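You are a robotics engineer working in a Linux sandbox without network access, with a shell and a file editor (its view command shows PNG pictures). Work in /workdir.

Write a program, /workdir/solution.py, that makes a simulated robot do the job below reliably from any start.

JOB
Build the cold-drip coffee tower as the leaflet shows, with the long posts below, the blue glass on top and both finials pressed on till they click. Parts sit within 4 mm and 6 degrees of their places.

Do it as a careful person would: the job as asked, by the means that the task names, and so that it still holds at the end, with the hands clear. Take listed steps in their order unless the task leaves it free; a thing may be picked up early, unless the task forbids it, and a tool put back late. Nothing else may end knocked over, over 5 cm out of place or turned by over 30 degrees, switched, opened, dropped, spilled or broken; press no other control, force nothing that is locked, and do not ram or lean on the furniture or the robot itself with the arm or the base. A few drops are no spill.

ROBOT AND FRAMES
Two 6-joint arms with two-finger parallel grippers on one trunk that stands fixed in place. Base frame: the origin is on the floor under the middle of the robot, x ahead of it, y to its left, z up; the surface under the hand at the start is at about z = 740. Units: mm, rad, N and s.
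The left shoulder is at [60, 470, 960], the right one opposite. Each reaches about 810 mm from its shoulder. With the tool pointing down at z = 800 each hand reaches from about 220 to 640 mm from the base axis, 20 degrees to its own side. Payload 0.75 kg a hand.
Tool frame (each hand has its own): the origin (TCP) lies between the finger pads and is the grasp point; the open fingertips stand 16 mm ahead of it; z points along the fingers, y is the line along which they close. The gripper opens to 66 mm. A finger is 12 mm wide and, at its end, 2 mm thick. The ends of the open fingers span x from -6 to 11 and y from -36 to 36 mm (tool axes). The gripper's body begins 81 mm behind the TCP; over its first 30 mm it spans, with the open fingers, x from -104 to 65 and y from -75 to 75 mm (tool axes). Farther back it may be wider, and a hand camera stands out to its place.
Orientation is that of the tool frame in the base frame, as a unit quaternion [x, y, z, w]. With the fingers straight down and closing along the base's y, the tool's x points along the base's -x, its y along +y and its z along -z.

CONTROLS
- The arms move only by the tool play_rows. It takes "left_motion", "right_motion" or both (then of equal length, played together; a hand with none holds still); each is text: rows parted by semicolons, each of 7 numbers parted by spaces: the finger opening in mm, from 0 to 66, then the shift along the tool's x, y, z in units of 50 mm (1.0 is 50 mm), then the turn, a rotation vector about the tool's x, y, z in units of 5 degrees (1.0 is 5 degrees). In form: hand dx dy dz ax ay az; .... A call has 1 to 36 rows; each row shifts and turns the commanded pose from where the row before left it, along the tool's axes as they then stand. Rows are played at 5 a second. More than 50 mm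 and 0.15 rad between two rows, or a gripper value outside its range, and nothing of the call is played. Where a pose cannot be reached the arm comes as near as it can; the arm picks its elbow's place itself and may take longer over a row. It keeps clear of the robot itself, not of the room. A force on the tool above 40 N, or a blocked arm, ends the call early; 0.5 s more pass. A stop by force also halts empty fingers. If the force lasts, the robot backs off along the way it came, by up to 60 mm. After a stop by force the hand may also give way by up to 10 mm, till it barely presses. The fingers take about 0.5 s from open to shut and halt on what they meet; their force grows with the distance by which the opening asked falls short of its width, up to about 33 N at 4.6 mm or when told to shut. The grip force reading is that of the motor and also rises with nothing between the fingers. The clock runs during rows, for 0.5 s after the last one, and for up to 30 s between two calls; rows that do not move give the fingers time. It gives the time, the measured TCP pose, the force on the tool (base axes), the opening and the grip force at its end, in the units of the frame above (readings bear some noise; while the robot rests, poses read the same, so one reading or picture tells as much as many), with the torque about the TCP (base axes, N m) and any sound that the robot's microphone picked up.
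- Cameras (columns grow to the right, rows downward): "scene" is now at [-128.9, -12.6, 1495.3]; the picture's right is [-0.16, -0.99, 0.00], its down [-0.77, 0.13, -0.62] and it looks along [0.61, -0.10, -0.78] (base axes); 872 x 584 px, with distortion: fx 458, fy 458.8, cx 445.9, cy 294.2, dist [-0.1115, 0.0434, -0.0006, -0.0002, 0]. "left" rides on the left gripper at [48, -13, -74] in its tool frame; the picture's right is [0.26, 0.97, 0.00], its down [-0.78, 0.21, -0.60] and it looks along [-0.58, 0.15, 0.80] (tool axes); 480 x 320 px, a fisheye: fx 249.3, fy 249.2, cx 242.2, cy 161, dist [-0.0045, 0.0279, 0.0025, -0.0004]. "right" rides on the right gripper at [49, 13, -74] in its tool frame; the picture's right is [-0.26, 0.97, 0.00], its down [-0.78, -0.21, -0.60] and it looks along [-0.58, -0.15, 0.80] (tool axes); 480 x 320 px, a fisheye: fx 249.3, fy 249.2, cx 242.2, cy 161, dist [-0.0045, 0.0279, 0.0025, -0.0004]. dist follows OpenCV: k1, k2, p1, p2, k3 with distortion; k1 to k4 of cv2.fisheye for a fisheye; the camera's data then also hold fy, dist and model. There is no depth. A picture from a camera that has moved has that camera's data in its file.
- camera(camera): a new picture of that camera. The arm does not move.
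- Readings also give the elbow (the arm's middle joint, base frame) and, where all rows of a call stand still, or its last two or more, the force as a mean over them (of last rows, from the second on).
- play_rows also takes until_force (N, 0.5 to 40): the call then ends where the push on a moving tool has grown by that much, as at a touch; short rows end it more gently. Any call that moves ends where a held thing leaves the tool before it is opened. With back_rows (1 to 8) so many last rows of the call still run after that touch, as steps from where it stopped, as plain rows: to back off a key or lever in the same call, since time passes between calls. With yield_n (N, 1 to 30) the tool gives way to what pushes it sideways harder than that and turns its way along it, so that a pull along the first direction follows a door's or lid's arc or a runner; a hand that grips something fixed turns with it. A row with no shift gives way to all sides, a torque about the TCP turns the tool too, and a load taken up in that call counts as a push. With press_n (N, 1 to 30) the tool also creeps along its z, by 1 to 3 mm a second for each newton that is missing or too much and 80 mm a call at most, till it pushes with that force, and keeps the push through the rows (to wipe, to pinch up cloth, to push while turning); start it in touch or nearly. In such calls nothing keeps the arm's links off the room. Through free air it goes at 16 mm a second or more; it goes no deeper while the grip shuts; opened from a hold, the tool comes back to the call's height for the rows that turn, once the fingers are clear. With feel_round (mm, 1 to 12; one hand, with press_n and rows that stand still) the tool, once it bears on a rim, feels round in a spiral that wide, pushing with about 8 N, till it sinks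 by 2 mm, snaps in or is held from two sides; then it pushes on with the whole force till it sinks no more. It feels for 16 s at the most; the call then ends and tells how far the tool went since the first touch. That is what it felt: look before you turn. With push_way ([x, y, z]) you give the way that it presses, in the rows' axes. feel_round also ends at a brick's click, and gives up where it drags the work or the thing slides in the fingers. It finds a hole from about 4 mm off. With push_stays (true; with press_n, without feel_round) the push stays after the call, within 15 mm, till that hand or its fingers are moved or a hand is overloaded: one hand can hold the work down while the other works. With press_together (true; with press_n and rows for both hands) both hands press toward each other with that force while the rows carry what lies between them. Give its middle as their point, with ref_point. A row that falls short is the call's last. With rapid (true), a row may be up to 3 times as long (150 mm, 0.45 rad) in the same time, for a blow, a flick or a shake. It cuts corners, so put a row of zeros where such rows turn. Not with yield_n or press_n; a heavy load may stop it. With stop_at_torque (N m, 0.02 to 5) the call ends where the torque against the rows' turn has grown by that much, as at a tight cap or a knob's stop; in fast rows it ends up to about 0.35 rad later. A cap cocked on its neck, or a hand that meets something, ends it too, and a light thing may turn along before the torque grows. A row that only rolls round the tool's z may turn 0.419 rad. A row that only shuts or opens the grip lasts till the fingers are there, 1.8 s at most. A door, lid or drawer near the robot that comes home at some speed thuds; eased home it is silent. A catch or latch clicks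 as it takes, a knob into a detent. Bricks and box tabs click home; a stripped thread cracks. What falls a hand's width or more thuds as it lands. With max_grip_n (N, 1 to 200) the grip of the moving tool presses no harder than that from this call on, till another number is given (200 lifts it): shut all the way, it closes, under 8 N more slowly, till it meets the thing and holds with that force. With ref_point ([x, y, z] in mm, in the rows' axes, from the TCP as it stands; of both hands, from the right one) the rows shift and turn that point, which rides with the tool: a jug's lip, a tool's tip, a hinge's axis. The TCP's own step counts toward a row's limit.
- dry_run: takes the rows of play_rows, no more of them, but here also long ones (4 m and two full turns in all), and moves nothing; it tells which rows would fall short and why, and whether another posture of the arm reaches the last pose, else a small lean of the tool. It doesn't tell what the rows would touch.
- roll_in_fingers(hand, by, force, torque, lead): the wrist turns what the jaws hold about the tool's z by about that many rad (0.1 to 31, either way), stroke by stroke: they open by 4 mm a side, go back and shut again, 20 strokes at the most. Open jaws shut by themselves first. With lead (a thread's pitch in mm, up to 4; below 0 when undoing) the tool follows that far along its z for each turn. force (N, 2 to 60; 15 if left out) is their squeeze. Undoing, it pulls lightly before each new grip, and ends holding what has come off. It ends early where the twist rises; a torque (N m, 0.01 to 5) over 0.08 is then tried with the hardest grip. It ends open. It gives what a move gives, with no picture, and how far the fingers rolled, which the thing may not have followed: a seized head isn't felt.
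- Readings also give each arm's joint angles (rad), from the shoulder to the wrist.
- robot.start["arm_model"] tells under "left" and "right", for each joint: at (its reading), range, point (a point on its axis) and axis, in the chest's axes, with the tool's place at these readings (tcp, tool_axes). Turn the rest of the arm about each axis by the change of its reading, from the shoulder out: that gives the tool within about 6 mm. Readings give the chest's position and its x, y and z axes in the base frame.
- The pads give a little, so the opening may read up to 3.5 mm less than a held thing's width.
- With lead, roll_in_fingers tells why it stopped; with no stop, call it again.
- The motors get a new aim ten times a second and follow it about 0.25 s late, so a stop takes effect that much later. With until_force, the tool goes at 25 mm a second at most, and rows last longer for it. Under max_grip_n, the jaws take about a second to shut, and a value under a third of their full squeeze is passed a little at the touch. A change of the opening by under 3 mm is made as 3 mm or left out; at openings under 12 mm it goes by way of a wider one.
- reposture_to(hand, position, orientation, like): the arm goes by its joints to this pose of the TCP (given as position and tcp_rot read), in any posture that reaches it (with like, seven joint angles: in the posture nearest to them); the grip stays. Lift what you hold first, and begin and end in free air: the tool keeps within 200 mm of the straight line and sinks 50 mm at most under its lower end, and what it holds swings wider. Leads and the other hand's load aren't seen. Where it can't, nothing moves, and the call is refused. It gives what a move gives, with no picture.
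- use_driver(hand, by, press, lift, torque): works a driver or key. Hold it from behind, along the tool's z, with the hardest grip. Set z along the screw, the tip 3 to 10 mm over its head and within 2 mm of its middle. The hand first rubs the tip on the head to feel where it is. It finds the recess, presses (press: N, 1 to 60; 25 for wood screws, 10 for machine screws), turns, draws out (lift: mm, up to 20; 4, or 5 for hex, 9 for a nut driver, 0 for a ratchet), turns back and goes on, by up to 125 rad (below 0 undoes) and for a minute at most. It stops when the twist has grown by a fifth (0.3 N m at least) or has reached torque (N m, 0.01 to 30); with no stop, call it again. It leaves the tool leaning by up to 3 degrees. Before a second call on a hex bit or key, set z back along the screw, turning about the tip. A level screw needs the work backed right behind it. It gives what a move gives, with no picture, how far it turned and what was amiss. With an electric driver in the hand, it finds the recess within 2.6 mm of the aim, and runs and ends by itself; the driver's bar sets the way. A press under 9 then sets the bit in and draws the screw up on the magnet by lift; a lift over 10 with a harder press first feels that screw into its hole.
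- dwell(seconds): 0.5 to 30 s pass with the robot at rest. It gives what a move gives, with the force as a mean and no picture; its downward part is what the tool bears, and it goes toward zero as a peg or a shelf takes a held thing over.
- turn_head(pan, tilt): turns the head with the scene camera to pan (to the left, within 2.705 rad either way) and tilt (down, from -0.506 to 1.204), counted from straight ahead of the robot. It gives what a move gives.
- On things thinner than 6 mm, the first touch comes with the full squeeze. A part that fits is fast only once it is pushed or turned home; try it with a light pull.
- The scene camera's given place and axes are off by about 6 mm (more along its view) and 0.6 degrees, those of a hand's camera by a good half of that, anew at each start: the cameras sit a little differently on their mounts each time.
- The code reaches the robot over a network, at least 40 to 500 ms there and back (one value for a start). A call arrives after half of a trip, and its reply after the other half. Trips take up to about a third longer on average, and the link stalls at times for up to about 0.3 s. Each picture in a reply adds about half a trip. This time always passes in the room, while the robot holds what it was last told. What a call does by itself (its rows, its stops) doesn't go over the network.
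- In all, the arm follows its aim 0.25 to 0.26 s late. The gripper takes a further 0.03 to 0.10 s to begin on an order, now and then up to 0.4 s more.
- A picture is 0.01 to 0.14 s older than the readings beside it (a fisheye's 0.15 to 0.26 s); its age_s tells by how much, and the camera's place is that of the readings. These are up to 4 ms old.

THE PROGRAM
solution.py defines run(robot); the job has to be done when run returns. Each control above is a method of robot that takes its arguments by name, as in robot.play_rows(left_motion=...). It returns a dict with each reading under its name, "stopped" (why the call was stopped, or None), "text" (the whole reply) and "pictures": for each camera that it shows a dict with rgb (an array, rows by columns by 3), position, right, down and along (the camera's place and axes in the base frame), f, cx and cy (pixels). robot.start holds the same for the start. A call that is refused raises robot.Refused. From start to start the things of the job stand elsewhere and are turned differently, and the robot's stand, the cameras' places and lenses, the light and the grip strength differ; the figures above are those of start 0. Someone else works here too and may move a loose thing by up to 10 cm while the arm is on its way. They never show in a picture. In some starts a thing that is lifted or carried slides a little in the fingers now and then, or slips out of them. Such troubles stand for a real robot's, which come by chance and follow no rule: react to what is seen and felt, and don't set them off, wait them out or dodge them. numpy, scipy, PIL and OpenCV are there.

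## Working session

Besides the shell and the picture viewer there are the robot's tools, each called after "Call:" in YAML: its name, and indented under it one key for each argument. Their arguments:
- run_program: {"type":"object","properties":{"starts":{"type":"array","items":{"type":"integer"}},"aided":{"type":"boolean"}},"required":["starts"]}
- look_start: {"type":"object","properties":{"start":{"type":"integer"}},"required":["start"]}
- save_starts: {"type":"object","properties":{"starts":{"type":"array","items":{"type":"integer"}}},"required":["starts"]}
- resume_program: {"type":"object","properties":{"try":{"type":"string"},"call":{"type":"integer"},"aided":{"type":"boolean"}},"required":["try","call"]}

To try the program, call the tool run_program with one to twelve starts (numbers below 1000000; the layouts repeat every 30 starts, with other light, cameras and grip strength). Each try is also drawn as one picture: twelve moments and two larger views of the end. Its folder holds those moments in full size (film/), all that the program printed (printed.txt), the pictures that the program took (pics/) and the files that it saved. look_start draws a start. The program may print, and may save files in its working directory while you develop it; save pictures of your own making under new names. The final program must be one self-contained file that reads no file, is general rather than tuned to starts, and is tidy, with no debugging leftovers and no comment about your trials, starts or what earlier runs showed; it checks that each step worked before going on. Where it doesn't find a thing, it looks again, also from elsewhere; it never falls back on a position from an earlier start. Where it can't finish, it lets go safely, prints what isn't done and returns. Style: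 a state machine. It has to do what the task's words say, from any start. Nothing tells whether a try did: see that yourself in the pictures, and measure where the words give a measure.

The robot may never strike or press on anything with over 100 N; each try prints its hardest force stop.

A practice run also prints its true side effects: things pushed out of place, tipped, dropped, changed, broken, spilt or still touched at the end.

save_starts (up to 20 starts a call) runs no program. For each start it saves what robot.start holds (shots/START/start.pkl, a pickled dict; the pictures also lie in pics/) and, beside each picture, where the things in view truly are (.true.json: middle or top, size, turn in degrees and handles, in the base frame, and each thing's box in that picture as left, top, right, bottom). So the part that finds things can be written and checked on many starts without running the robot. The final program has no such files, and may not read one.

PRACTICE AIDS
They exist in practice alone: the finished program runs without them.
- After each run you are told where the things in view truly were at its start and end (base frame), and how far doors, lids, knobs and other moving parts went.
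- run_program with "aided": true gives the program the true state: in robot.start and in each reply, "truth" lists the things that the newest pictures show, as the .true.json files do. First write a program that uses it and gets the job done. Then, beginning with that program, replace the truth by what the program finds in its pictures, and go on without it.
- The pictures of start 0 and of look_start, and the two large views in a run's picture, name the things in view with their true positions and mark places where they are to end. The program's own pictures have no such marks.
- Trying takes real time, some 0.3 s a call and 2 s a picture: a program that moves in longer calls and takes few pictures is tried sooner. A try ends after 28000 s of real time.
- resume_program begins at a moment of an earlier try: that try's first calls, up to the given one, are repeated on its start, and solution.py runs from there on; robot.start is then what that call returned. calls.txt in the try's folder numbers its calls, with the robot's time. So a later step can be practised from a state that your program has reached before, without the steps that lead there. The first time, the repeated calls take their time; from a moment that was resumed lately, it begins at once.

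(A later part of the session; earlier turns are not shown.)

```bash
cd /workdir && cat src/45_world* src/55_drive*
```

```text
# ---------------------------------------------------------------- seeing

FEW_POINTS = 12      # with fewer outline points in view, a picture tells nothing about a body
TABLE_AREA = (185, -640), (790, 480)
AGREES = 0.42        # share of a body's outline that has to be found for the body to count as seen


def on_table(shift, turn_angle=0.0):
    return np.array([shift, shift, 0, 0, 0, turn_angle])


def anyhow(shift, turn_angle):
    return np.array([shift] * 3 + [turn_angle] * 3)


def table_grid(xs, ys):
    return np.stack(np.meshgrid(xs, ys, [TABLE]), -1)[:, :, 0]


def standing(kind):
    """The poses in which a part may stand at the table's origin."""
    count, sweep = {"base": (18, np.pi), "bridge": (24, np.pi), "board": (48, 2 * np.pi)}.get(kind, (1, 0))
    return [Pose(TABLE * UP, about_z(sweep * k / count)) for k in range(count)]


class World:
    """The arms, cameras and parts, and the fitting of their models to pictures."""

    def __init__(self, start):
        self.belief = Belief()
        self.random = np.random.default_rng(0)
        self.arms = [Arm(name, self.belief, start) for name in ("left", "right")]
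        self.head = HeadCamera(self.belief)
        self.parts = [Part(kind, self.belief) for kind in (
            "base", "board", "long post", "long post", "short post", "short post", "bridge", "bridge", "blue glass",
            "carafe", "amber glass", "lid", "finial", "finial", "filter")]
        self.base, self.board = self.parts[:2]
        for part, x in zip(self.parts[2:6], PEGS):
            part.put(Pose((x, 0, RACK)), np.array([0.3, 0.3, 0.1, 0.008, 0.008, 0]), self.board)
        self.floor = TABLE + 170                  # until the parts are known, keep above them all
        self.backdrop = np.array([[2000.0, 0, 0]])
        self.bare_table = None

    def read(self, reply, moved):
        for arm in self.arms:
            arm.read(reply)
        self.belief.forget(moved.slop)
        self.belief.loosen(moved.slop, SLOP)
        self.belief.loosen(moved.offsets, 0.2 * SLOP)

    def other(self, arm):
        return self.arms[arm is self.arms[0]]

    def bodies(self):
        return [part for part in self.parts if part.known] + [finger for arm in self.arms for finger in arm.fingers]

    def screens(self, camera):
        """Balls that stand for whatever of the arms may hide things from this camera."""
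        count = len(LINK_RADII)
        return np.vstack([arm.balls(arm.q, arm.opening)[:count + len(HAND_BALLS) * (arm.camera is not camera)]
                          for arm in self.arms])

    def open_view(self, camera, picture):
        view = View(picture)
        camera.register(view)
        view.pose = camera.pose
        eye, table = view.pose.p, table_grid(np.arange(240, 720, 12.0), np.arange(-500, 400, 12.0)).reshape(-1, 3)
        table = table[view.shows(view.pixels(table)) & ~screened(eye, table, self.screens(camera))]
        covered = np.isfinite(cast_all([(body.shape, body.pose) for body in self.bodies()], eye, unit(table - eye))[0])
        view.balance(table[~covered], np.array([225.0, 222.0, 215.0]) if camera.white is None else camera.white)
        camera.white = view.white
        return view

    def outlines(self, view, camera, wanted, step=3.0):
        bodies = self.bodies()
        view.pose = camera.pose
        return Outlines(view, [(body.shape, body.pose) for body in bodies],
                        [bodies.index(body) for body in wanted], self.screens(camera), step)

    def jump(self, view, camera, wanted, slot):
        """Moves one slot of the belief, within its spread, to where the wanted bodies match the colours best."""
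        values, vectors = np.linalg.eigh(self.belief.cov[slot, slot])
        root = vectors * np.sqrt(np.maximum(values, 0))
        lines, bodies, own = self.outlines(view, camera, wanted, 4.0), self.bodies(), camera.motion()
        if len(lines.owner) < FEW_POINTS:
            return
        chosen = np.arange(0, len(lines.owner), 1 + len(lines.owner) // 250)
        motions = {number: (bodies[number].motion() - own)[:, slot] @ root for number in set(lines.owner)}
        rates = np.array([lines.rates[i] @ motions[lines.owner[i]] for i in chosen])
        sizes, vectors = np.linalg.eigh(np.einsum("pik,pil->kl", rates, rates) / len(chosen))
        sizes = np.sqrt(np.maximum(sizes, 1e-9))
        if sizes.max() < 1.5:
            return
        rates, best, spread = rates @ vectors, np.zeros(len(sizes)), 1.3 * sizes.max()
        for count in (1500, 500, 300, 200, 200):
            tries = best + self.random.normal(size=(count, len(sizes))) * np.minimum(1.3, spread / sizes) * (sizes > 0.7)
            tries[0] = best
            score = lines.match(view, chosen, (rates @ tries.T).transpose(2, 0, 1), min(spread / 2, 8))
            best = tries[(score - 0.004 * (tries ** 2).sum(1)).argmax()]
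            if spread < 1.5:
                break
            spread /= 2.8
        self.belief.mean[slot] += root @ vectors @ best

    def evidence(self, view, camera, wanted, reach):
        """What the edges near the outlines say about the belief, and for each body in view the share found."""
        lines, bodies, own = self.outlines(view, camera, wanted), self.bodies(), camera.motion()
        offsets, quality = lines.search(view, reach)
        size = len(self.belief.mean)
        information, pull, shares = np.zeros((size, size)), np.zeros(size), {}
        for number in np.unique(lines.owner):
            body, mine = bodies[number], lines.owner == number
            if mine.sum() < FEW_POINTS:
                continue
            miss, trust, slack = offsets[mine], lines.trust[mine], lines.slack[mine].mean()
            shares[body] = np.average((np.abs(miss) < 0.45 * reach + 0.1 + slack) & (quality[mine] > 0.2), weights=trust)
            middle = lines.world[mine].mean(0)
            rates = np.c_[np.einsum("pi,pik->pk", lines.normal[mine], lines.rates[mine]) @ lever(middle), 1 + 0 * miss]
            scale = 0.3 * (reach + slack)
            weights = trust * quality[mine] / (1 + (miss / scale) ** 2) / scale ** 2 * 0.5
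            shift = 0.5 * body.shape.vague + 0.12 * length(middle - view.pose.p) / view.focal[0]
            fault = np.square(np.r_[anyhow(shift, 0.1 * shift / 30), 0.3 + 0.5 * slack])
            local = rates.T @ (rates * weights[:, None])
            damping = np.linalg.inv(np.eye(7) + local * fault)
            motion = lever(-middle) @ (body.motion() - own)
            information += motion.T @ (damping @ local)[:6, :6] @ motion
            pull += motion.T @ (damping @ rates.T @ (weights * miss))[:6]
        return information, pull, shares

    def fit(self, view, camera, wanted=None):
        """Updates the belief from a view; tells for each body in it the share of its outline that was found."""
        belief = self.belief
        if wanted is None:
            wanted = [body for body in self.bodies() if body.slot or body.arm.calibrated or body.arm.camera is camera]
        prior, cov, shares = belief.mean.copy(), belief.cov, {}
        own = [finger for finger in wanted if finger.kind == "finger" and finger.arm.camera is camera]
        if own:
            self.jump(view, camera, own, camera.error)
        self.jump(view, camera, [body for body in wanted if body not in own and body.slot], camera.slot)
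        for body in wanted:
            if body.slot and self.spread(body, view) > 1.2:
                self.jump(view, camera, self.group(body), body.slot)
        for reach, least in ((4.5, 0.3), (3, 0.35), (2, AGREES), (2, AGREES)):
            information, pull, found = self.evidence(view, camera, wanted, reach)
            shares.update(found)
            if min(found.values(), default=1) < least:
                wanted = [body for body in wanted if found.get(body, 1) >= least]
                information, pull, _ = self.evidence(view, camera, wanted, reach)
            cov = np.linalg.solve(np.eye(len(prior)) + belief.cov @ information, belief.cov)
            belief.mean = prior + cov @ (pull + information @ (belief.mean - prior))
        belief.cov = (cov + cov.T) / 2
        view.pose = camera.pose
        return shares

    def spread(self, part, view):
        """Roughly how many pixels the part may be off by its own uncertainty."""
        sigmas = np.sqrt(np.abs(np.diag(self.belief.cov)[part.slot]))
        return ((sigmas[:3].max() + sigmas[3:].max() * part.shape.reach) * view.focal[0]
                / length(part.pose.out(part.shape.middle) - view.pose.p))

    def group(self, part):
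        """The part and those that stand on it."""
        return [part] + [rider for rider in self.parts if rider.carrier is part]

    def likely_places(self, part, view, camera, rests):
        """Poses on the table where the picture has the part's colours in a patch of its size, the best first."""
        (x0, y0), (x1, y1) = TABLE_AREA
        shape, group = part.shape, self.group(part)
        step = 3.0 if shape.reach < 45 else 5.0
        spots = table_grid(np.arange(x0, x1, step), np.arange(y0, y1, step)).reshape(-1, 3) - TABLE * UP
        colours = view.odds[..., sorted({stuff for member in group for stuff in member.shape.stuffs})].sum(-1)
        middles = spots + rests[0].out(shape.middle)
        pixels = view.pixels(middles)
        size = shape.reach * view.focal[0] / (1.3 * (view.pose.p[2] - TABLE))
        near, around = (view.sample(cv2.blur(colours, (int(k * size) | 1,) * 2), pixels) for k in (1.2, 4))
        keep = np.flatnonzero(view.shows(pixels, -10) & (near > 0.1))
        keep = keep[~screened(view.pose.p, middles[keep] + 10 * UP, self.screens(camera) * (1, 1, 1, 0.8))]
        if not len(keep):
            return
        skin = np.vstack([shape.skin] + [rider.local.out(rider.shape.skin) for rider in group[1:]])
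        spots, probes, scores = spots[keep], skin[self.random.choice(len(skin), 60)], []
        for rest in rests:
            pixels = view.pixels(spots[:, None] + rest.out(probes))
            scores.append(np.where(view.shows(pixels), view.sample(colours, pixels), 0.3).mean(1) - around[keep])
        scores = np.array(scores)
        taken = [other.pose.out(other.shape.skin) for other in self.parts if other.known and other not in group]
        taken = cKDTree(np.vstack(taken + [np.zeros((1, 3))]))
        while scores.max() > 0.2:
            r, s = np.unravel_index(scores.argmax(), scores.shape)
            pose = rests[r].shifted(spots[s])
            alike = [np.trace(rest.R.T @ pose.R) > 2.5 for rest in rests]
            scores[np.ix_(alike, np.linalg.norm(spots - spots[s], axis=1) < 0.3 * shape.reach + 8)] = 0
            if (taken.query(pose.out(probes), distance_upper_bound=4)[0] < 4).mean() < 0.08:
                yield pose

    def find(self, part, view, camera, rests):
        """Searches a view for the part in one of the resting poses; on success the belief holds it there."""
        belief, best, group = self.belief, (0.6, None), self.group(part)
        before = belief.mean.copy(), belief.cov.copy(), part.anchor, part.carrier
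        for _, pose in zip(range(8), self.likely_places(part, view, camera, rests)):
            part.put(pose, on_table(5, 0.1 * (len(rests) > 1)))
            shares = self.fit(view, camera, group)
            share = np.mean(list(shares.values())) if part in shares else 0
            if share > best[0]:
                best = share, part.pose
            belief.mean, belief.cov, part.anchor, part.carrier = before[0].copy(), before[1].copy(), *before[2:]
            if share > 0.85:
                break
        view.pose = camera.pose
        if best[1] is not None:
            part.put(best[1], on_table(5, 0.05 * (len(rests) > 1)))
        return best[1] is not None

    def map_table(self, view):
        """Finds from the head's view where the table is bare, and where the leaflet and the wall begin."""
        grid = table_grid(np.arange(180, 1000, 5.0), np.arange(-750, 600, 5.0))
        points, eye = grid.reshape(-1, 3), view.pose.p
        pixels = view.pixels(points)
        parts = [(part.shape, part.pose) for part in self.parts if part.known]
        covered = np.isfinite(cast_all(parts, eye, unit(points - eye))[0]) | screened(eye, points, self.screens(self.head))
        grey = cv2.GaussianBlur(view.rgb.mean(2), (0, 0), 0.8)
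        printed = cv2.dilate(1 - grey / np.maximum(cv2.morphologyEx(grey, cv2.MORPH_CLOSE, np.ones((9, 9))), 1), None)
        plain = (view.sample(view.odds[..., TOP] + view.odds[..., STEEL], pixels) > 0.5) & (view.sample(printed, pixels) < 0.08)
        covered, plain, shown = (a.reshape(grid.shape[:2]).astype(np.uint8) for a in (covered, plain, view.shows(pixels)))
        covered = cv2.dilate(covered, np.ones((7, 7)))
        strange = cv2.morphologyEx((1 - plain) & (1 - covered) & shown, cv2.MORPH_CLOSE, np.ones((17, 17)))
        strange = cv2.morphologyEx(strange, cv2.MORPH_OPEN, np.ones((17, 17)))
        foot = grid[(strange > cv2.erode(strange, np.ones((3, 3)))) & (grid[..., 0] > 480) & (grid[..., 1] > -640)
                    & (grid[..., 1] < 300)][::2]
        self.backdrop = np.vstack([self.backdrop] + [foot + (0.4 * z - 5, 0, z) for z in range(0, 280, 12)])
        bare = cv2.erode((plain | covered) & shown & (1 - strange), np.ones((7, 7)), borderValue=0) > 0
        self.bare_table = grid[::2, ::2][(bare & (grid[..., 0] > 255) & (grid[..., 0] < 640) & (np.abs(grid[..., 1]) < 500))[::2, ::2]]
        self.floor = TABLE

# ---------------------------------------------------------------- moving

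class Trouble(Exception):
    """A step went otherwise than planned."""


class Lag:
    """Learns by how much an arm's joints come to rest beside their aim.

    The unknowns: where the aim truly is (rows only move it), friction, its growth with a joint's load,
    sag under the arm's own weight, the mass in the hand, and a drifting rest.
    """

    AIM, LOAD, DRIFT = slice(0, 6), slice(19, 20), slice(20, 26)
    SAG = np.array([0, 2.6, 2.5, 17, 5, 0]) / 1000       # rad per N m

    def __init__(self, arm):
        self.arm, self.belief = arm, Belief()
        self.belief.slot(np.zeros(6))
        for means, sigmas in (((2.5, 4, 4, 3, 4.2, 5), (1, 2, 2, 1.2, 1.2, 1.2)), ((1.45, 1.5, 7), (0.5, 0.8, 3)),
                              (1000 * self.SAG[1:5], (0.6, 0.6, 4, 5)), ((0,), (0,)), ((0,) * 6, (1,) * 6)):
            slot = self.belief.slot(np.array(sigmas) / 1000)
            self.belief.mean[slot] = np.array(means) / 1000
        self.doubt_aim([2, 2, 9, 0.015, 0.015, 0.005])

    def doubt_aim(self, sigmas):
        self.belief.loosen(self.AIM, sigmas, lever(self.arm.read_pose.p))

    def load(self, kilograms):
        self.belief.forget(self.LOAD)
        self.belief.mean[self.LOAD] = kilograms
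        self.belief.loosen(self.LOAD, [kilograms])

    def rates(self, q, way):
        """How the joints' rest depends on the unknowns; way tells for each joint which way it last moved."""
        tool, points, axes = self.arm.ideal(q)
        masses = ((0.79, 0.33 * points[1] + 0.67 * points[2], 2), (0.85, 0.3 * points[2] + 0.7 * points[3], 3),
                  (0.7, (points[3] + tool.p) / 2, 6), (1.0, tool.p, 6))
        *links, load = (9.81e-3 * mass * (np.cross(UP, point - points) * axes).sum(1) * (np.arange(6) < joints)
                        for mass, point, joints in masses)
        weight, jacobian = sum(links), np.c_[np.cross(points, axes), axes].T
        scale = np.array([1, 1, 1, 500, 500, 500])[:, None]
        aim = np.linalg.pinv(jacobian * scale, rcond=0.02) * scale.T
        return np.c_[aim, -np.diag(way), -np.diag(way * np.abs(weight))[:, 1:4], np.diag(weight)[:, 1:5],
                     load * self.SAG, np.eye(6)]

    def aim_for(self, q, way):
        return self.arm.ideal(q - self.rates(q, way) @ self.belief.mean)[0]

    def learn(self, q, way, travel):
        """Takes in how the arm missed q; gives the move that puts the aim as reckoned onto the true one."""
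        belief, rates = self.belief, self.rates(q, way)
        belief.loosen(self.DRIFT, np.full(6, 0.0004 + 0.0015 * min(1, travel / 300)))
        noise = 0.0009 + 0.0015 * min(1, travel / 300) + 0.01 * (np.abs(way) < 1) + 0.05 * (abs(q[4]) < 0.2)
        gain = belief.cov @ rates.T @ np.linalg.inv(rates @ belief.cov @ rates.T + np.diag(noise ** 2))
        belief.mean += gain @ np.clip(self.arm.q - q, -0.04, 0.04)
        belief.cov -= gain @ rates @ belief.cov
        correction, belief.mean[self.AIM] = Pose().nudged(belief.mean[self.AIM]), 0
        return correction


class Servo:
    """Plays joint paths of one arm, leading each joint by what holds it back."""

    def __init__(self, robot, world, arm):
        self.robot, self.world, self.arm = robot, world, arm
        self.aim, self.lag, self.way = arm.read_pose, Lag(arm), np.zeros(6)
        self.grip = min(WIDE, arm.opening)
        self.reply = {}

    def send(self, poses, **options):
        """Plays commanded poses."""
        for first in range(0, len(poses), 36):
            rows = []
            for pose in poses[first:first + 36]:
                step = self.aim.inverse() * pose
                rows.append(" ".join(f"{v:.4f}" for v in (self.grip, *step.p / 50, *turn_vector(step.R) / (5 * DEGREE))))
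                self.aim = pose
            self.reply = self.robot.play_rows(**{self.arm.name + "_motion": ";".join(rows)}, **options)
            self.world.read(self.reply, self.arm)
            halt = self.reply.get("stopped") or next((key for key in self.reply if "out of reach" in key), None)
            if halt or options.keys() & {"press_n", "yield_n"}:
                self.aim, self.way = self.arm.read_pose, np.zeros(6)
                self.lag.doubt_aim(anyhow(8, 0.02))
            if halt:
                raise Trouble(f"the {self.arm.name} arm stopped: {halt}")

    def follow(self, postures, stride=40.0, learn=True, still=1, **options):
        """Goes through the postures, easing in and out; stride gives the millimetres a row, maybe by posture."""
        path = [self.arm.q]
        for q in postures:
            path.extend(np.linspace(path[-1], q, 2 + int(np.abs(q - path[-1]).max() / 0.03))[1:])
        path = np.array(path)
        tools = [self.arm.ideal(q)[0] for q in path]
        stride = np.array([stride(q) for q in path[1:]]) if callable(stride) else stride
        steps = np.abs([a.twist_to(b) for a, b in zip(tools, tools[1:])])
        rows = np.r_[0, np.cumsum(np.max([np.linalg.norm(steps[:, :3], axis=1) / stride,
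                                          np.linalg.norm(steps[:, 3:], axis=1) / np.minimum(stride / 250, 0.13),
                                          np.abs(np.diff(path, axis=0)).max(1) / 0.2], 0) + 1e-9)]
        pace = np.ones(int(rows[-1] + 1.9) + (rows[-1] > 4))
        pace[[0, -1]] = 0.5
        poses, last = [], path[0]
        for mark in np.cumsum(pace) / pace.sum() * rows[-1]:
            q = np.array([np.interp(mark, rows, joint) for joint in path.T])
            self.way = np.clip(self.way + (q - last) / 0.0008, -1, 1)
            poses.append(self.lag.aim_for(q, self.way))
            last = q
        self.send(within_limits(self.aim, poses) + poses[-1:] * still, **options)
        if learn:
            self.aim = self.lag.learn(last, self.way, span(path[0], last)) * self.aim

    def line(self, *targets, **options):
        """Takes the tool along straight lines through the target poses."""
        postures, pose = [self.arm.q], self.arm.pose
        for target in targets:
            twist = pose.twist_to(target)
            for t in np.linspace(0, 1, 2 + int(length(twist[:3]) / 8 + length(twist[3:]) / 0.05))[1:]:
                postures.append(self.arm.joints(pose.nudged(t * twist), postures[-1]))
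                if postures[-1] is None:
                    raise Trouble(f"the {self.arm.name} arm cannot reach along its way")
            pose = target
        self.follow(postures[1:], **options)

    def fingers(self, opening, **options):
        self.grip = opening
        self.send([self.aim] * 2, **options)


def within_limits(start, poses):
    """The poses with others put between them where one row could not bridge the gap."""
    result = []
    for pose in poses:
        twist = start.twist_to(pose)
        count = 1 + int(max(length(twist[:3]) / 49, length(twist[3:]) / 0.147))
        result += [start.nudged(twist * k / count) for k in range(1, count)] + [pose]
        start = pose
    return result
```

```bash
cd /workdir && cat src/50_plan*
```

```text
# ---------------------------------------------------------------- planning

DEGREE = np.pi / 180
RELAY = 5.0          # what an extra stop on the table counts for, in units of strain
APPROACH = 55.0      # how far from a part the hand first stops to look
HOVER = 22.0         # how far above the first possible touch a carried part first stops
SIGHT = unit(np.array([-0.40, -0.08, 0.91]))      # where the right hand's camera sees past the open fingers


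Stance = namedtuple("Stance", "cost spin postures")
Outlook = namedtuple("Outlook", "gone added")             # parts that will have left, and points that will be taken
Plan = namedtuple("Plan", "cost part arm hold stop")      # stop: a resting place on the way, or None


class Style:
    """How a kind of part is handled.

    height and width tell where the pads take it, opening how wide they come, and play how far
    to the side it may be off as it enters its seat.
    """

    def __init__(self, height, width, opening, play, pitch=20, slant=0, mass=0.03):
        self.height, self.width, self.opening, self.play = height, width, opening, play
        self.pitch, self.slant, self.mass = pitch * DEGREE, slant * DEGREE, mass


STYLES = {
    "carafe": Style(38, 60, WIDE, 1.5, pitch=30, slant=50, mass=0.12),
    "long post": Style(84, 19, 36, 1.3, pitch=30),
    "short post": Style(54, 19, 36, 1.3, pitch=30),
    "bridge": Style(12.5, 28, 44, 1.2, pitch=15),
    "amber glass": Style(46, 55, WIDE, 1.5, pitch=30, slant=50, mass=0.12),
    "blue glass": Style(60, 58, WIDE, 1.5, pitch=30, slant=50, mass=0.12),
    "filter": Style(62, 13, 32, 2.0),
    "finial": Style(18, 21, 40, 1.0),
    "lid": Style(26, 17, 36, 1.3),
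}


class Hold:
    """A way to hold a part: the tool's pose in the part's frame, and how much it is to be avoided."""

    def __init__(self, style, point, yaw, pitch, width=None, cost=0.0):
        axes = heading(yaw, pitch)
        self.tool = Pose(np.asarray(point) - axes @ PAD, axes)
        self.width = width or style.width
        self.opening = min(WIDE, style.opening - style.width + self.width)
        self.cost = cost + ((pitch - style.pitch) / 0.55) ** 2
        self.back = -axes.T @ heading(yaw, max(pitch, style.slant))[:, 2]

    def beside(self, tool, back=0.0, rise=0.0):
        """The tool's pose drawn back along its way of approach, and raised."""
        return tool.shifted(back * tool.R @ self.back + rise * UP)


def holds_of(kind):
    style = STYLES[kind]
    if kind != "bridge":
        return [Hold(style, (0, 0, style.height), 0, pitch) for pitch in np.r_[0:50:10, 45:86:5] * DEGREE]
    holds = []
    for pitch in np.arange(0, 46, 15) * DEGREE:
        for flip in (0, np.pi):
            holds.append(Hold(style, (50, 0, style.height), flip, pitch))
            for angle in np.array([50, 90, 130]) * DEGREE:
                point = 29.7 * np.cos(angle), 29.7 * np.sin(angle), style.height
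                holds.append(Hold(style, point, angle + flip + np.pi / 2, pitch, 11.8, 1.5 + 3 * pitch))
    return holds


HOLDS = {kind: holds_of(kind) for kind in STYLES}


def spins_of(kind):
    """The turns about its own axis that leave a part looking the same."""
    return [Pose(R=about_z(a)) for a in np.arange(0, 360, 180 if kind == "bridge" else 12) * DEGREE]


def lift_of(part):
    """How far a part is raised straight up when it is taken."""
    return 25.0 if part.carrier is None else 42.0


def strain(q):
    """How awkward a posture is: wrist rolled far, elbow nearly straight or wrist nearly straight."""
    return ((q[3] / 1.1) ** 2 + (q[5] / 1.7) ** 2 + (max(0, 1.0 - q[2]) / 0.3) ** 2
            + (max(0, 0.45 - abs(q[4])) / 0.2) ** 2 + 0.5 * (q[4] < 0) + (max(0, q[1] - 1.1) / 0.07) ** 2)


def span(a, b):
    """Roughly how many millimetres the hand travels between two postures."""
    return np.linalg.norm((np.asarray(b) - a) * (600, 600, 450, 200, 220, 100), axis=-1)


def grow_way(start, goal, free, random):
    """Grows a tree of free steps from either end until they meet; gives the way without its detours, or None."""
    trees = [[(start, None)], [(goal, None)]]
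    for attempt in range(700):
        target = start + random.random() * (goal - start) + random.normal(size=6) * (0.3, 0.35, 0.35, 0.3, 0.3, 0.3)
        target, tips = np.clip(target - (0, 0.25, 0, 0, 0, 0), *LIMITS), []
        for tree, steps in zip(trees[::1 - 2 * (attempt % 2)], (2, 99)):
            node = tree[span(target, [q for q, _ in tree]).argmin()]
            for _ in range(steps):
                far = span(node[0], target)
                q = node[0] + (target - node[0]) * min(1, 45 / max(far, 1))
                if far < 1 or not free(node[0], q):
                    break
                node = q, node
                tree.append(node)
            tips.append(node)
            target = node[0]
        if span(tips[0][0], tips[1][0]) < 1:
            halves = [[], []]
            for half, node in zip(halves, tips[::1 - 2 * (attempt % 2)]):
                while node:
                    half.append(node[0])
                    node = node[1]
            rest, way = halves[0][::-1][1:] + halves[1][1:], [start]
            while rest:
                index = next((i for i in range(len(rest) - 1, 0, -1) if free(way[-1], rest[i])), 0)
                way, rest = way + [rest[index]], rest[index + 1:]
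            return way
    return None


class Room:
    """The free space around one arm as things stand."""

    def __init__(self, world, arm, touched=None, other=None, outlook=None):
        """touched: a part that the fingers may touch; other: balls of the other arm, if not where it is now."""
        self.arm = arm
        outlook = outlook or Outlook([], np.zeros((0, 3)))
        skins = {part: part.pose.out(part.shape.skin) for part in world.parts
                 if part.known and part is not arm.held and part not in outlook.gone}
        fixed = [world.backdrop, outlook.added]
        self.things = cKDTree(np.vstack(fixed + list(skins.values())))
        self.untouched = cKDTree(np.vstack(fixed + [skin for part, skin in skins.items() if part is not touched]))
        partner = world.other(arm)
        self.other = partner.balls(partner.q, partner.opening) if other is None else other
        self.floor = world.floor
        self.load = np.zeros((0, 3))
        if arm.held:
            skin = arm.held.shape.skin
            self.load = arm.held.local.out(skin[::1 + len(skin) // 60])

    def clearance(self, q, opening, loaded=False):
        """By how much the nearest piece of the arm, and of its load if asked, is farther from harm than it must be."""
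        balls = self.arm.balls(q, opening)
        links, hand = len(LINK_RADII), len(LINK_RADII) + len(HAND_BALLS)
        if loaded and len(self.load):
            balls = np.vstack([balls, np.c_[self.arm.tool(q).out(self.load), np.full(len(self.load), 3)]])
        centres, radii = balls[:, :3], balls[:, 3]
        x, y, z = centres.T
        gaps = np.r_[self.things.query(centres[:hand], distance_upper_bound=130)[0] - 8,
                     self.untouched.query(centres[hand:], distance_upper_bound=100)[0] - 2]
        ground = np.where(y > 570, TABLE + 180, np.where(y < -670, TABLE + 100, self.floor))
        gaps[3:] = np.minimum(gaps, z - ground - 6 * (np.arange(len(z)) < hand))[3:]
        gaps = np.minimum(gaps, np.hypot(np.maximum(x - DECK_FRONT, 0), np.maximum(z - DECK_TOP, 0)) - 10)
        column = np.hypot(np.hypot(x - 60, np.abs(y) - 470), np.maximum(z - 950, 0)) - 85
        gaps[links:] = np.minimum(gaps, column)[links:]
        for others, first in ((self.other, 0), (balls[:3], links)):
            apart = np.linalg.norm(centres[first:, None] - others[:, :3], axis=2) - others[:, 3]
            gaps[first:] = np.minimum(gaps[first:], apart.min(1, initial=999) - 15)
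        return float((gaps - radii).min())

    def raised(self, q, rise):
        """The posture with the hand higher, and drawn in as far as the reach demands."""
        pose = self.arm.tool(q)
        inward = unit((self.arm.shoulder - pose.p) * (1, 1, 0))
        for draw in (0, 0.3, 0.6, 1):
            result = self.arm.joints(pose.shifted(rise * (UP + draw * inward)), q)
            if result is not None and result[2] > min(q[2], 0.7):
                return result
        return q

    def route(self, goal, opening, random):
        """Postures by which to reach the goal, or None; near either end the margin may be as small as it is there."""
        start = self.arm.q
        ends = [(q, self.clearance(q, opening, True)) for q in (start, goal)]

        def free(a, b):
            for t in sorted(np.linspace(0, 1, 2 + int(span(a, b) / (8 + margin)))[1:], key=lambda t: abs(t - 0.6)):
                q = a + t * (b - a)
                if self.clearance(q, opening, True) < min(margin, *(gap - 2 + 0.15 * span(q, end) for end, gap in ends)):
                    return False
            return True

        for margin in (20, 12, 6):
            for first, last in sorted(product((0, 50, 110, 190), repeat=2), key=sum):
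                way = [start, self.raised(start, first), self.raised(goal, last), goal]
                if all(free(a, b) for a, b in zip(way, way[1:])):
                    return way[1:]
            way = grow_way(start, goal, free, random)
            if way:
                return way[1:]
        return None

    def stance(self, pose, kind, hold, tool, offsets):
        """The best turn of a part about its axis for the tool to be at it, and at each (back, rise) from there.

        tool is the tool's pose in the part's frame. Returns a Stance, or None.
        """
        options = []
        for spin in spins_of(kind):
            q = self.arm.joints(pose * spin * tool)
            if q is not None and abs(q[3]) < 1.45:
                options.append((strain(q), spin, q))
        best = None
        for cost, spin, q in sorted(options, key=lambda option: option[0]):
            if best and cost > best.cost:
                break
            postures = [q] + [self.arm.joints(hold.beside(pose * spin * tool, *offset), q) for offset in offsets]
            if any(p is None or p[4] * q[4] < 0 or abs(p[4]) < 0.15 or abs(p[3]) > 1.55 for p in postures):
                continue
            gaps = [self.clearance(p, hold.opening) for p in postures]
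            cost = max(map(strain, postures)) + (max(0, 20 - min(gaps[1:])) / 14) ** 2
            if min(gaps) > -0.5 and (not best or cost < best.cost):
                best = Stance(cost, spin, postures)
        return best


class Planner:
    """Chooses arms, holds, resting places and viewpoints."""

    def __init__(self, world):
        self.world = world

    def room(self, arm, part, outlook=None):
        """The room of an arm that handles a part, supposing that the other arm makes way."""
        return Room(self.world, arm, part, np.zeros((0, 4)), outlook)

    def taking(self, room, part, hold):
        return room.stance(part.pose, part.kind, hold, hold.tool, ((APPROACH, 0), (25, 0), (0, lift_of(part))))

    def setting(self, room, part, hold, place, entry, tool=None):
        return room.stance(place, part.kind, hold, tool or hold.tool, ((0, entry + HOVER), (25, 0), (APPROACH, 0)))

    def costs(self, part, stance_of, outlook=None):
        """For each arm and hold that has a stance its cost, the cheapest first."""
        rooms = [self.room(arm, part, outlook) for arm in self.world.arms]
        found = [((room.arm, hold), stance.cost + hold.cost / 2) for room in rooms for hold in HOLDS[part.kind]
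                 if (stance := stance_of(room, hold))]
        return dict(sorted(found, key=lambda entry: entry[1]))

    def takings(self, part, outlook=None):
        return self.costs(part, lambda room, hold: self.taking(room, part, hold), outlook)

    def settings(self, part, seat, entry, outlook=None):
        return self.costs(part, lambda room, hold: self.setting(room, part, hold, seat, entry), outlook)

    def transfer(self, part, takings, settings):
        """The cheapest way to bring a part to a seat, or None.

        Where no hold suits both ends, the part is first set down on the table, to be taken anew.
        """
        plans = [Plan(takings[key] + settings[key], part, *key, None) for key in takings if key in settings]
        if min((plan.cost for plan in plans), default=99) > RELAY + min(settings.values(), default=0):
            plans.append(self.shunt(part, takings, settings))
        return min(filter(None, plans), key=lambda plan: plan.cost, default=None)

    def shunt(self, part, takings, settings, outlook=None):
        """The best way to set a part down where it can then be taken for its seat, or None."""
        if not takings or not settings:
            return None
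        plans = []
        rooms = [{arm: self.room(arm, part, when) for arm in self.world.arms} for when in (None, outlook)]
        for spot in self.resting_places(part, next(iter(takings))[0], next(iter(settings))[0]):
            ends = []
            for table, room in zip((takings, settings), rooms):
                options = ((table[arm, hold] + hold.cost / 2 + found.cost, arm, hold) for arm, hold in table
                           if (found := self.setting(room[arm], part, hold, spot, 0)))
                ends.append(min(islice(options, 3), key=lambda end: end[0], default=None))
            if all(ends):
                plans.append(Plan(RELAY + 0.5 * ends[0][0] + ends[1][0], part, *ends[0][1:], spot))
        return min(plans, key=lambda plan: plan.cost, default=None)

    def resting_places(self, part, giver, taker):
        """A few free places on the table that suit both arms."""
        world = self.world
        others = cKDTree(np.vstack([world.backdrop] + [other.pose.out(other.shape.skin) for other in world.parts
                                                       if other.known and other is not part])[:, :2])
        footprint = part.shape.skin[:: 1 + len(part.shape.skin) // 40] * (1, 1, 0)
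        places = []
        for yaw in np.arange(0, 180, 45 if part.kind == "bridge" else 180) * DEGREE:
            points = world.bare_table[:, None] + footprint @ about_z(yaw).T
            gaps = others.query(points[..., :2])[0].min(1)
            overhang = cKDTree(world.bare_table).query(points)[0].max(1)
            costs = (np.maximum(0, 85 - gaps) / 25) ** 2 + 99 * ((gaps < 28) | (overhang > 25))
            for arm in (giver, taker):
                costs += ((np.linalg.norm((world.bare_table - arm.shoulder)[:, :2], axis=1) - 500) / 120) ** 2
            for _ in range(2 if part.kind == "bridge" else 5):
                best = costs.argmin()
                if costs[best] < 99:
                    places.append(Pose(world.bare_table[best], about_z(yaw)))
                costs[np.linalg.norm(world.bare_table - world.bare_table[best], axis=1) < 60] = 99
        return places

    def viewpoints(self, room, points, distance, pitch, across=None, margin=20):
        """Postures from which the arm's camera sees the points, the best first; across is another line of sight."""
        arm, middle, options = room.arm, np.mean(points, 0), []
        for swing in np.arange(-75, 76, 15) * DEGREE:
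            for lean in np.arange(-20, 61, 10) * DEGREE:
                axes = heading(arm.bearing(middle) + swing, lean)
                sight = axes @ (SIGHT * (1, arm.side, 1))
                for far in distance * np.array([1, 1.25, 1.55, 2, 2.6]):
                    q = arm.joints(Pose(middle - far * sight - axes @ arm.camera.mount.p, axes))
                    if q is not None and abs(q[3]) < 1.45:
                        cost = 0.4 * strain(q) + ((lean - pitch) / 0.35) ** 2 + 3 * (far / distance - 1)
                        if across is not None:
                            cost += 4 * (unit(sight[:2]) @ unit(across[:2])) ** 2
                        options.append((cost, q, middle - far * sight))
        found = []
        things = [(part.shape, part.pose) for part in self.world.parts if part.known and not part.carrier in self.world.arms]
        for cost, q, eye in sorted(options, key=lambda option: option[0]):
            if len(found) >= 5 and cost > min(c for c, _ in found) or len(found) > 40:
                break
            if room.clearance(q, WIDE) > margin:
                far = np.linalg.norm(points - eye, axis=1)
                hidden = screened(eye, points, room.other) | (cast_all(things, eye, unit(points - eye))[0] < far - 25)
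                found.append((cost + 10 * hidden.mean(), q))
        return [q for _, q in sorted(found, key=lambda option: option[0])]
```

```bash
cd /workdir && cat src/60_job*
```

```text
# ---------------------------------------------------------------- the tower

Step = namedtuple("Step", "kind height entry")      # entry: how far above its seat the part may first touch
LOWER = PLATE + LONG                                # undersides of the bridges, above the table
UPPER = LOWER + BRIDGE + SHORT
STEPS = [Step("carafe", PLATE, 7),
         *[Step("long post", PLATE, PIN)] * 2,
         Step("bridge", LOWER, LONG_TENON),
         Step("amber glass", LOWER + BRIDGE - FOOT, FOOT),
         Step("filter", LOWER + BRIDGE - FOOT + 3, 56),
         *[Step("short post", LOWER + BRIDGE, LONG_TENON - BRIDGE)] * 2,
         Step("bridge", UPPER, SHORT_TENON),
         *[Step("finial", UPPER + BRIDGE, SHORT_TENON - BRIDGE)] * 2,
         Step("blue glass", UPPER + BRIDGE - FOOT, FOOT),
         Step("lid", UPPER + BRIDGE - FOOT + 72.1, 8)]
PAIRED = ("long post", "short post", "finial")


class Tower:
    """The parts that stand on the base, in the leaflet's order, and the seat of the next one."""

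    def __init__(self, base):
        self.base, self.built = base, []

    @property
    def step(self):
        return STEPS[len(self.built)]

    @property
    def kind(self):
        return self.step.kind

    def open_sides(self):
        if self.kind not in PAIRED:
            return [0]
        return [side for side in (-1, 1) if not any(part.kind == self.kind and part.local.p[0] * side > 0
                                                    for part in self.built)]

    def place(self, side):
        """The next part's place by the leaflet, in the base's frame."""
        return Pose((side * SPAN, 0, self.step.height))

    def outlook(self, kind, loose):
        """How things will stand when the last part of a kind has its turn, with its seat and entry."""
        kinds = [step.kind for step in STEPS]
        last = max(number for number, other in enumerate(kinds) if other == kind)
        poses = [self.base.pose * Pose((SPAN * (other in PAIRED) * (-1) ** number, 0, height))
                 for number, (other, height, _) in enumerate(STEPS)]
        added = [poses[number].out(SHAPES[kinds[number]].skin) for number in range(len(self.built), last)]
        gone = [part for part in loose if part.kind in STYLES and part.kind not in kinds[last:]]
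        return Outlook(gone, np.vstack(added + [np.zeros((0, 3))])), poses[last], STEPS[last].entry

    def seat(self, side):
        """The next part's pose that suits the parts below it, as they stand."""
        seat = self.place(side)
        posts = sorted([part for part in self.built if "post" in part.kind and part.kind != self.kind][-2:],
                       key=lambda part: part.local.p[0])
        tips = [part.local.out(part.shape.high * UP) for part in posts]
        if self.kind == "bridge":
            seat.p[:2], span = (tips[0] + tips[1])[:2] / 2, tips[1] - tips[0]
            seat.R = about_z(np.arctan2(span[1], span[0]))
        elif self.kind in ("short post", "finial"):
            seat.p[:2] = tips[side > 0][:2]
        elif tips:
            seat.p[:2] = [part for part in self.built if part.kind not in PAIRED][-1].local.p[:2]
        return self.base.pose * seat


def offset_of(part, pose, seat):
    """How far a part at this pose lies beside the seat (a bridge at its worse hole), and how far above it."""
    if part.kind != "bridge":
        return length((pose.p - seat.p)[:2]), pose.p[2] - seat.p[2]
    holes = np.array([[-SPAN, 0, 0], [SPAN, 0, 0]])
    misses = pose.out(holes) - seat.out(holes * np.sign(pose.R[:, 0] @ seat.R[:, 0]))
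    return np.linalg.norm(misses[:, :2], axis=1).max(), misses[:, 2].max()


# ---------------------------------------------------------------- the job

IN_HAND = np.array([1.5, 0.4, 1.5, 0.015, 0.05, 0.015])      # how a part may settle in the fingers
SEATED = np.array([0.8, 0.8, 1.5, 0.012, 0.012, 0.006])      # how a part may settle on its seat
SETBACKS = 8                                                  # troubles with one part before the job is given up


class Job:
    """The state machine: each state is a method that does its work and returns the next state."""

    def __init__(self, robot):
        self.robot = robot
        self.world = World(robot.start)
        self.planner = Planner(self.world)
        self.tower = Tower(self.world.base)
        self.servos = {arm: Servo(robot, self.world, arm) for arm in self.world.arms}
        self.part = self.arm = self.hold = self.stop = self.spin = self.side = None
        self.setbacks = self.tries = 0

    def run(self):
        state = self.survey
        while state:
            try:
                state = state()
            except (Trouble, self.robot.Refused) as trouble:
                print("trouble:", trouble)
                self.setbacks += 1
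                state = None if self.setbacks > SETBACKS else self.recover

    # ------------------------------------------------------------ states

    def survey(self):
        """Finds the parts with the head's camera, then lets each hand find its own true place among them."""
        world = self.world
        self.robot.turn_head(pan=-0.1, tilt=0.88)
        for arm in world.arms:
            self.park(arm)
        view = self.snap(world.head)
        self.search(view, world.head)
        world.fit(view, world.head)
        world.map_table(view)
        for arm in world.arms:
            near = np.array([260, -200.0 * arm.side, TABLE])
            for target, distance, pitch in ((near + (170, 0, 0), 330, 0), (near, 240, 0), (self.centre(), 220, 40)):
                self.view_from(arm, target[None], distance, pitch * DEGREE)
                self.search(self.look(arm.camera)[0], arm.camera)
            arm.calibrated = True
            self.park(arm)
        return self.take_stock

    def take_stock(self):
        """Checks that the loose parts are where they were, and finds those that are not."""
        world = self.world
        if len(self.tower.built) == len(STEPS):
            return self.finish
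        view, shares = self.look(world.head)
        self.search(view, world.head, [part for part in self.loose() if shares.get(part, 1) < AGREES])
        return self.look_ahead if all(part.known for part in world.parts) else self.comb

    def comb(self):
        """Looks for missing parts with the hands' cameras, strip by strip."""
        for x, y in ((x, y) for x in (220, 420, 600) for y in (-450, -280, -110, 60, 230, 400)):
            if all(part.known for part in self.world.parts):
                return self.look_ahead
            arm = self.world.arms[y < 0]
            if self.view_from(arm, np.array([[x, y, TABLE]]), 230, 0):
                self.search(self.look(arm.camera)[0], arm.camera)
        raise Trouble("cannot find the " + ", ".join(part.kind for part in self.world.parts if not part.known))

    def look_ahead(self):
        """Moves aside a part that the growing tower would bar from the hands."""
        planner, tower = self.planner, self.tower
        for part in self.loose():
            if part.kind in STYLES and length((part.pose.p - tower.base.pose.p)[:2]) < 260:
                outlook, seat, entry = tower.outlook(part.kind, self.loose())
                later = min(planner.takings(part, outlook).values(), default=99)
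                takings = planner.takings(part) if later > RELAY else {}
                if min(takings.values(), default=99) < later - RELAY:
                    plan = planner.shunt(part, takings, planner.settings(part, seat, entry, outlook), outlook)
                    if plan:
                        _, self.part, self.arm, self.hold, self.stop = plan
                        return self.approach
        return self.choose

    def choose(self):
        """Picks the part, arm and hold for the next step; of two seats the harder one comes first."""
        planner, tower, options = self.planner, self.tower, []
        takings = {part: planner.takings(part) for part in self.loose() if part.kind == tower.kind}
        for side in tower.open_sides():
            settings = planner.settings(next(iter(takings)), tower.seat(side), tower.step.entry)
            plans = [plan for part in takings if (plan := planner.transfer(part, takings[part], settings))]
            if plans:
                options.append((min(settings.values()), min(plans, key=lambda plan: plan.cost), side))
        if not options:
            raise Trouble(f"no way to bring the {tower.kind} to its seat")
        _, (_, self.part, self.arm, self.hold, self.stop), self.side = max(options, key=lambda option: option[0])
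        return self.approach

    def approach(self):
        """Brings the open fingers round the part, looking at it on the way."""
        part, arm, hold, servo = self.part, self.arm, self.hold, self.servos[self.arm]
        stance = self.planner.taking(self.planner.room(arm, part), part, hold)
        self.travel(arm, stance.postures[1], hold.opening, stance.postures)
        for back in (25, 0):
            view, shares = self.look(arm.camera)
            if shares.get(part, 0) < AGREES:
                self.search(view, arm.camera, [part])
                raise Trouble(f"the {part.kind} is not where it was")
            target = hold.beside(part.pose * stance.spin * hold.tool, back)
            servo.line(target, stride=14)
        if length(target.p - arm.pose.p) > 1.5:
            servo.line(target, stride=5)
        return self.grasp

    def grasp(self):
        """Shuts the fingers, lifts the part straight up and sees how it lies in them."""
        part, arm, servo = self.part, self.arm, self.servos[self.arm]
        servo.fingers(0)
        if not self.holding():
            raise Trouble(f"the fingers missed the {part.kind}")
        if part.carrier:
            part.carrier.loosen(on_table(1, 0.01))
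        rise = lift_of(part)
        part.put(centred(arm.pose.inverse() * part.pose, arm.pad, part.kind), IN_HAND, arm)
        arm.held = part
        servo.lag.load(STYLES[part.kind].mass)
        servo.line(arm.pose.shifted(rise * UP), stride=9)
        self.watch(arm)
        return self.carry

    def carry(self):
        """Brings the part above its seat, with the other hand's camera watching from the side."""
        part, arm, hold, observer = self.part, self.arm, self.hold, self.world.other(self.arm)
        stance = self.planner.setting(self.planner.room(arm, part), part, hold, self.goal(), self.entry(),
                                      part.local.inverse())
        if not stance:
            raise Trouble(f"the {part.kind} cannot be set down as it is held")
        self.spin, self.tries = stance.spin, 0
        posted = not self.stop and self.post(observer, stance.postures)
        posted &= not self.travel(arm, stance.postures[1], 0, stance.postures)
        part.loosen(IN_HAND)
        if not self.stop and not posted:
            self.post(observer, stance.postures)
        return self.set_down if self.stop else self.align

    def set_down(self):
        """Stands the part on the table."""
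        for height in (6, -1):
            self.watch(self.arm)
            self.servos[self.arm].line(self.tool_at(height), stride=7, learn=height > 0)
        self.let_go(Pose(self.stop.p + (self.part.pose.p - self.stop.p) * (1, 1, 0), (self.stop * self.spin).R),
                    on_table(2, 0.02), None)
        return self.take_stock

    def align(self):
        """Lowers the part to just above the first touch, until it is true to its seat."""
        servo, style = self.servos[self.arm], STYLES[self.part.kind]
        self.watch(*self.world.arms)
        for gap in (11, 4, 3, 4, 3):
            servo.line(self.tool_at(self.entry() + gap), stride=6, still=2)
            self.watch(*self.world.arms)
            if gap < 5 and offset_of(self.part, self.part.pose, self.goal())[0] < style.play:
                break
        return self.insert

    def insert(self):
        """Tries the part a little way into its seat, and if it goes, all the way."""
        part, servo, entry = self.part, self.servos[self.arm], self.entry()
        for height in (max(entry - 7, 0), -1):
            servo.line(self.tool_at(height), stride=4, learn=False, still=2)
            self.jostle()
            self.watch(*self.world.arms)
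            if offset_of(part, part.pose, self.goal())[1] > height + 3.5:
                return self.withdraw
        return self.press if part.kind == "finial" else self.release

    def withdraw(self):
        """Lifts a part that has not gone in, for another try."""
        self.tries += 1
        if self.tries > 5:
            raise Trouble(f"the {self.part.kind} does not go in")
        self.servos[self.arm].line(self.arm.pose.shifted(
            (self.entry() + 12 - offset_of(self.part, self.part.pose, self.goal())[1]) * UP), stride=6, learn=False)
        self.jostle()
        return self.align

    def press(self):
        """Presses a finial home until it clicks."""
        return self.release

    def release(self):
        self.let_go(self.tower.place(self.side) * self.spin, SEATED, self.world.base)
        return self.inspect

    def inspect(self):
        """Checks with both hands' cameras that the part sits in its place."""
        part = self.part
        share = max(self.look(arm.camera)[1].get(part, 0) for arm in self.world.arms)
        beside, above = offset_of(part, part.local, self.tower.place(self.side))
        if share < AGREES or np.hypot(beside, above) > 3.5 or part.local.lean > 5 * DEGREE:
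            raise Trouble(f"the {part.kind} does not sit in its place")
        self.tower.built.append(part)
        self.setbacks = 0
        return self.take_stock

    def recover(self):
        return None

    def finish(self):
        for arm in self.world.arms:
            self.park(arm)
        print("the tower is built")

    # ------------------------------------------------------------ looking

    def snap(self, camera):
        return self.world.open_view(camera, self.robot.camera(camera=camera.name)["pictures"][camera.name])

    def look(self, camera):
        view = self.snap(camera)
        return view, self.world.fit(view, camera)

    def search(self, view, camera, doubted=()):
        """Searches a view for the parts that are missing or doubted."""
        world = self.world
        for part in world.parts:
            if part.anchor is None or part in doubted:
                if world.find(part, view, camera, standing(part.kind)):
                    world.fit(view, camera, world.group(part))

    def watch(self, *arms):
        """Looks at the held part, the holding hand first."""
        shares = [self.look(arm.camera)[1].get(self.part, 0) for arm in sorted(arms, key=lambda arm: not arm.held)]
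        if not self.holding():
            raise Trouble(f"the {self.part.kind} has left the fingers")
        if max(shares) < AGREES:
            raise Trouble(f"the {self.part.kind} is not seen in the fingers")

    def view_from(self, arm, points, distance, pitch, across=None, busy=()):
        """Takes the arm to where its camera sees the points, clear of the busy postures of the other arm."""
        other = self.world.other(arm)
        for balls in (np.vstack([other.balls(q, WIDE) for q in (other.q, *busy)]), None):
            for goal in self.planner.viewpoints(Room(self.world, arm, other=balls), points, distance, pitch, across)[:3]:
                if self.go(arm, goal, WIDE):
                    return True
            if busy:
                break
            self.park(other)
        return False

    def post(self, observer, busy):
        """Sets the other hand to watch the joint that is being made, across the holding hand's own view."""
        seat = self.goal().shifted(self.entry() * UP)
        points = seat.out([(x, 0, z) for z in (-5, 15) for x in ((-SPAN, SPAN) if self.part.kind == "bridge" else (0,))])
        across = seat.p - (self.arm.tool(busy[0]) * self.arm.camera.local).p
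        return self.view_from(observer, points, 190 if self.part.kind == "bridge" else 150, 35 * DEGREE, across, busy)

    # ------------------------------------------------------------ moving

    def go(self, arm, goal, opening):
        """Takes the arm to a posture if there is a free way, slowly where it is narrow."""
        room = Room(self.world, arm)
        width = arm.opening if arm.held else max(opening, arm.opening)
        way = room.route(goal, width, self.world.random)
        if way:
            self.servos[arm].grip = opening
            self.servos[arm].follow(way, lambda q: np.clip(8 + room.clearance(q, width, True), 14, 45), still=2)
        return bool(way)

    def travel(self, arm, goal, opening, busy=()):
        """Takes the arm to a posture; tells whether the other arm had to make way, for it or for the busy postures."""
        other = self.world.other(arm)
        mine, theirs = np.vstack([arm.balls(q, WIDE) for q in (goal, *busy)]), other.balls(other.q, other.opening)
        apart = np.linalg.norm(mine[:, None, :3] - theirs[:, :3], axis=2) - mine[:, 3:] - theirs[:, 3]
        if apart.min() > 22 and self.go(arm, goal, opening):
            return False
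        self.park(other)
        if not self.go(arm, goal, opening):
            raise Trouble(f"no free way for the {arm.name} arm")
        return True

    def park(self, arm):
        point = np.array([230, -520.0 * arm.side, 1020])
        goal = arm.joints(Pose(point, heading(arm.bearing(point), 0)))
        if np.abs(goal - arm.q).max() > 0.1 and not self.go(arm, goal, WIDE):
            raise Trouble(f"no free way back for the {arm.name} arm")

    def let_go(self, pose, sigmas, carrier):
        """Opens the fingers and draws the hand back from the part, which is then believed at this pose."""
        arm, servo = self.arm, self.servos[self.arm]
        servo.fingers(self.hold.opening)
        arm.held = None
        servo.lag.load(0)
        self.part.put(pose, sigmas, carrier)
        servo.line(self.hold.beside(arm.pose, APPROACH), stride=14, still=2)

    # ------------------------------------------------------------ reckoning

    def loose(self):
        return [part for part in self.world.parts if part not in self.tower.built]

    def centre(self):
        return self.world.base.pose.p if self.world.base.known else np.array([480.0, -60.0, TABLE])

    def goal(self):
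        return self.stop or self.tower.seat(self.side)

    def entry(self):
        return 0.0 if self.stop else self.tower.step.entry

    def tool_at(self, height):
        """The tool's pose that has the held part this far above its goal."""
        return (self.goal() * self.spin * self.part.local.inverse()).shifted(height * UP)

    def holding(self):
        return -8 < self.arm.opening - self.hold.width < 4

    def jostle(self):
        """Allows for what a touch may have done to the held part and to the tower."""
        self.part.loosen(IN_HAND * 0.7)
        self.world.base.loosen(on_table(0.3, 0.002))
        for part in self.tower.built:
            part.loosen(SEATED * (0.2, 0.2, 0, 0.2, 0.2, 0.2))


def centred(pose, pad, kind):
    """A part's pose in the tool frame once the fingers have drawn it square between them."""
    axes = pose.R[:, [2, 0] if kind == "bridge" else [2]].T
    twist = np.zeros(6)
    for axis in axes:
        if abs(axis[1]) < 0.2:
            twist[3:] -= axis[1] * unit(np.cross(axis, (0, 1, 0)))
    pose = Pose(pad).nudged(twist) * Pose(-pad) * pose
    return pose if kind == "bridge" else pose.shifted((0, pad[1] - pose.p[1], 0))


def run(robot):
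    Job(robot).run()
```

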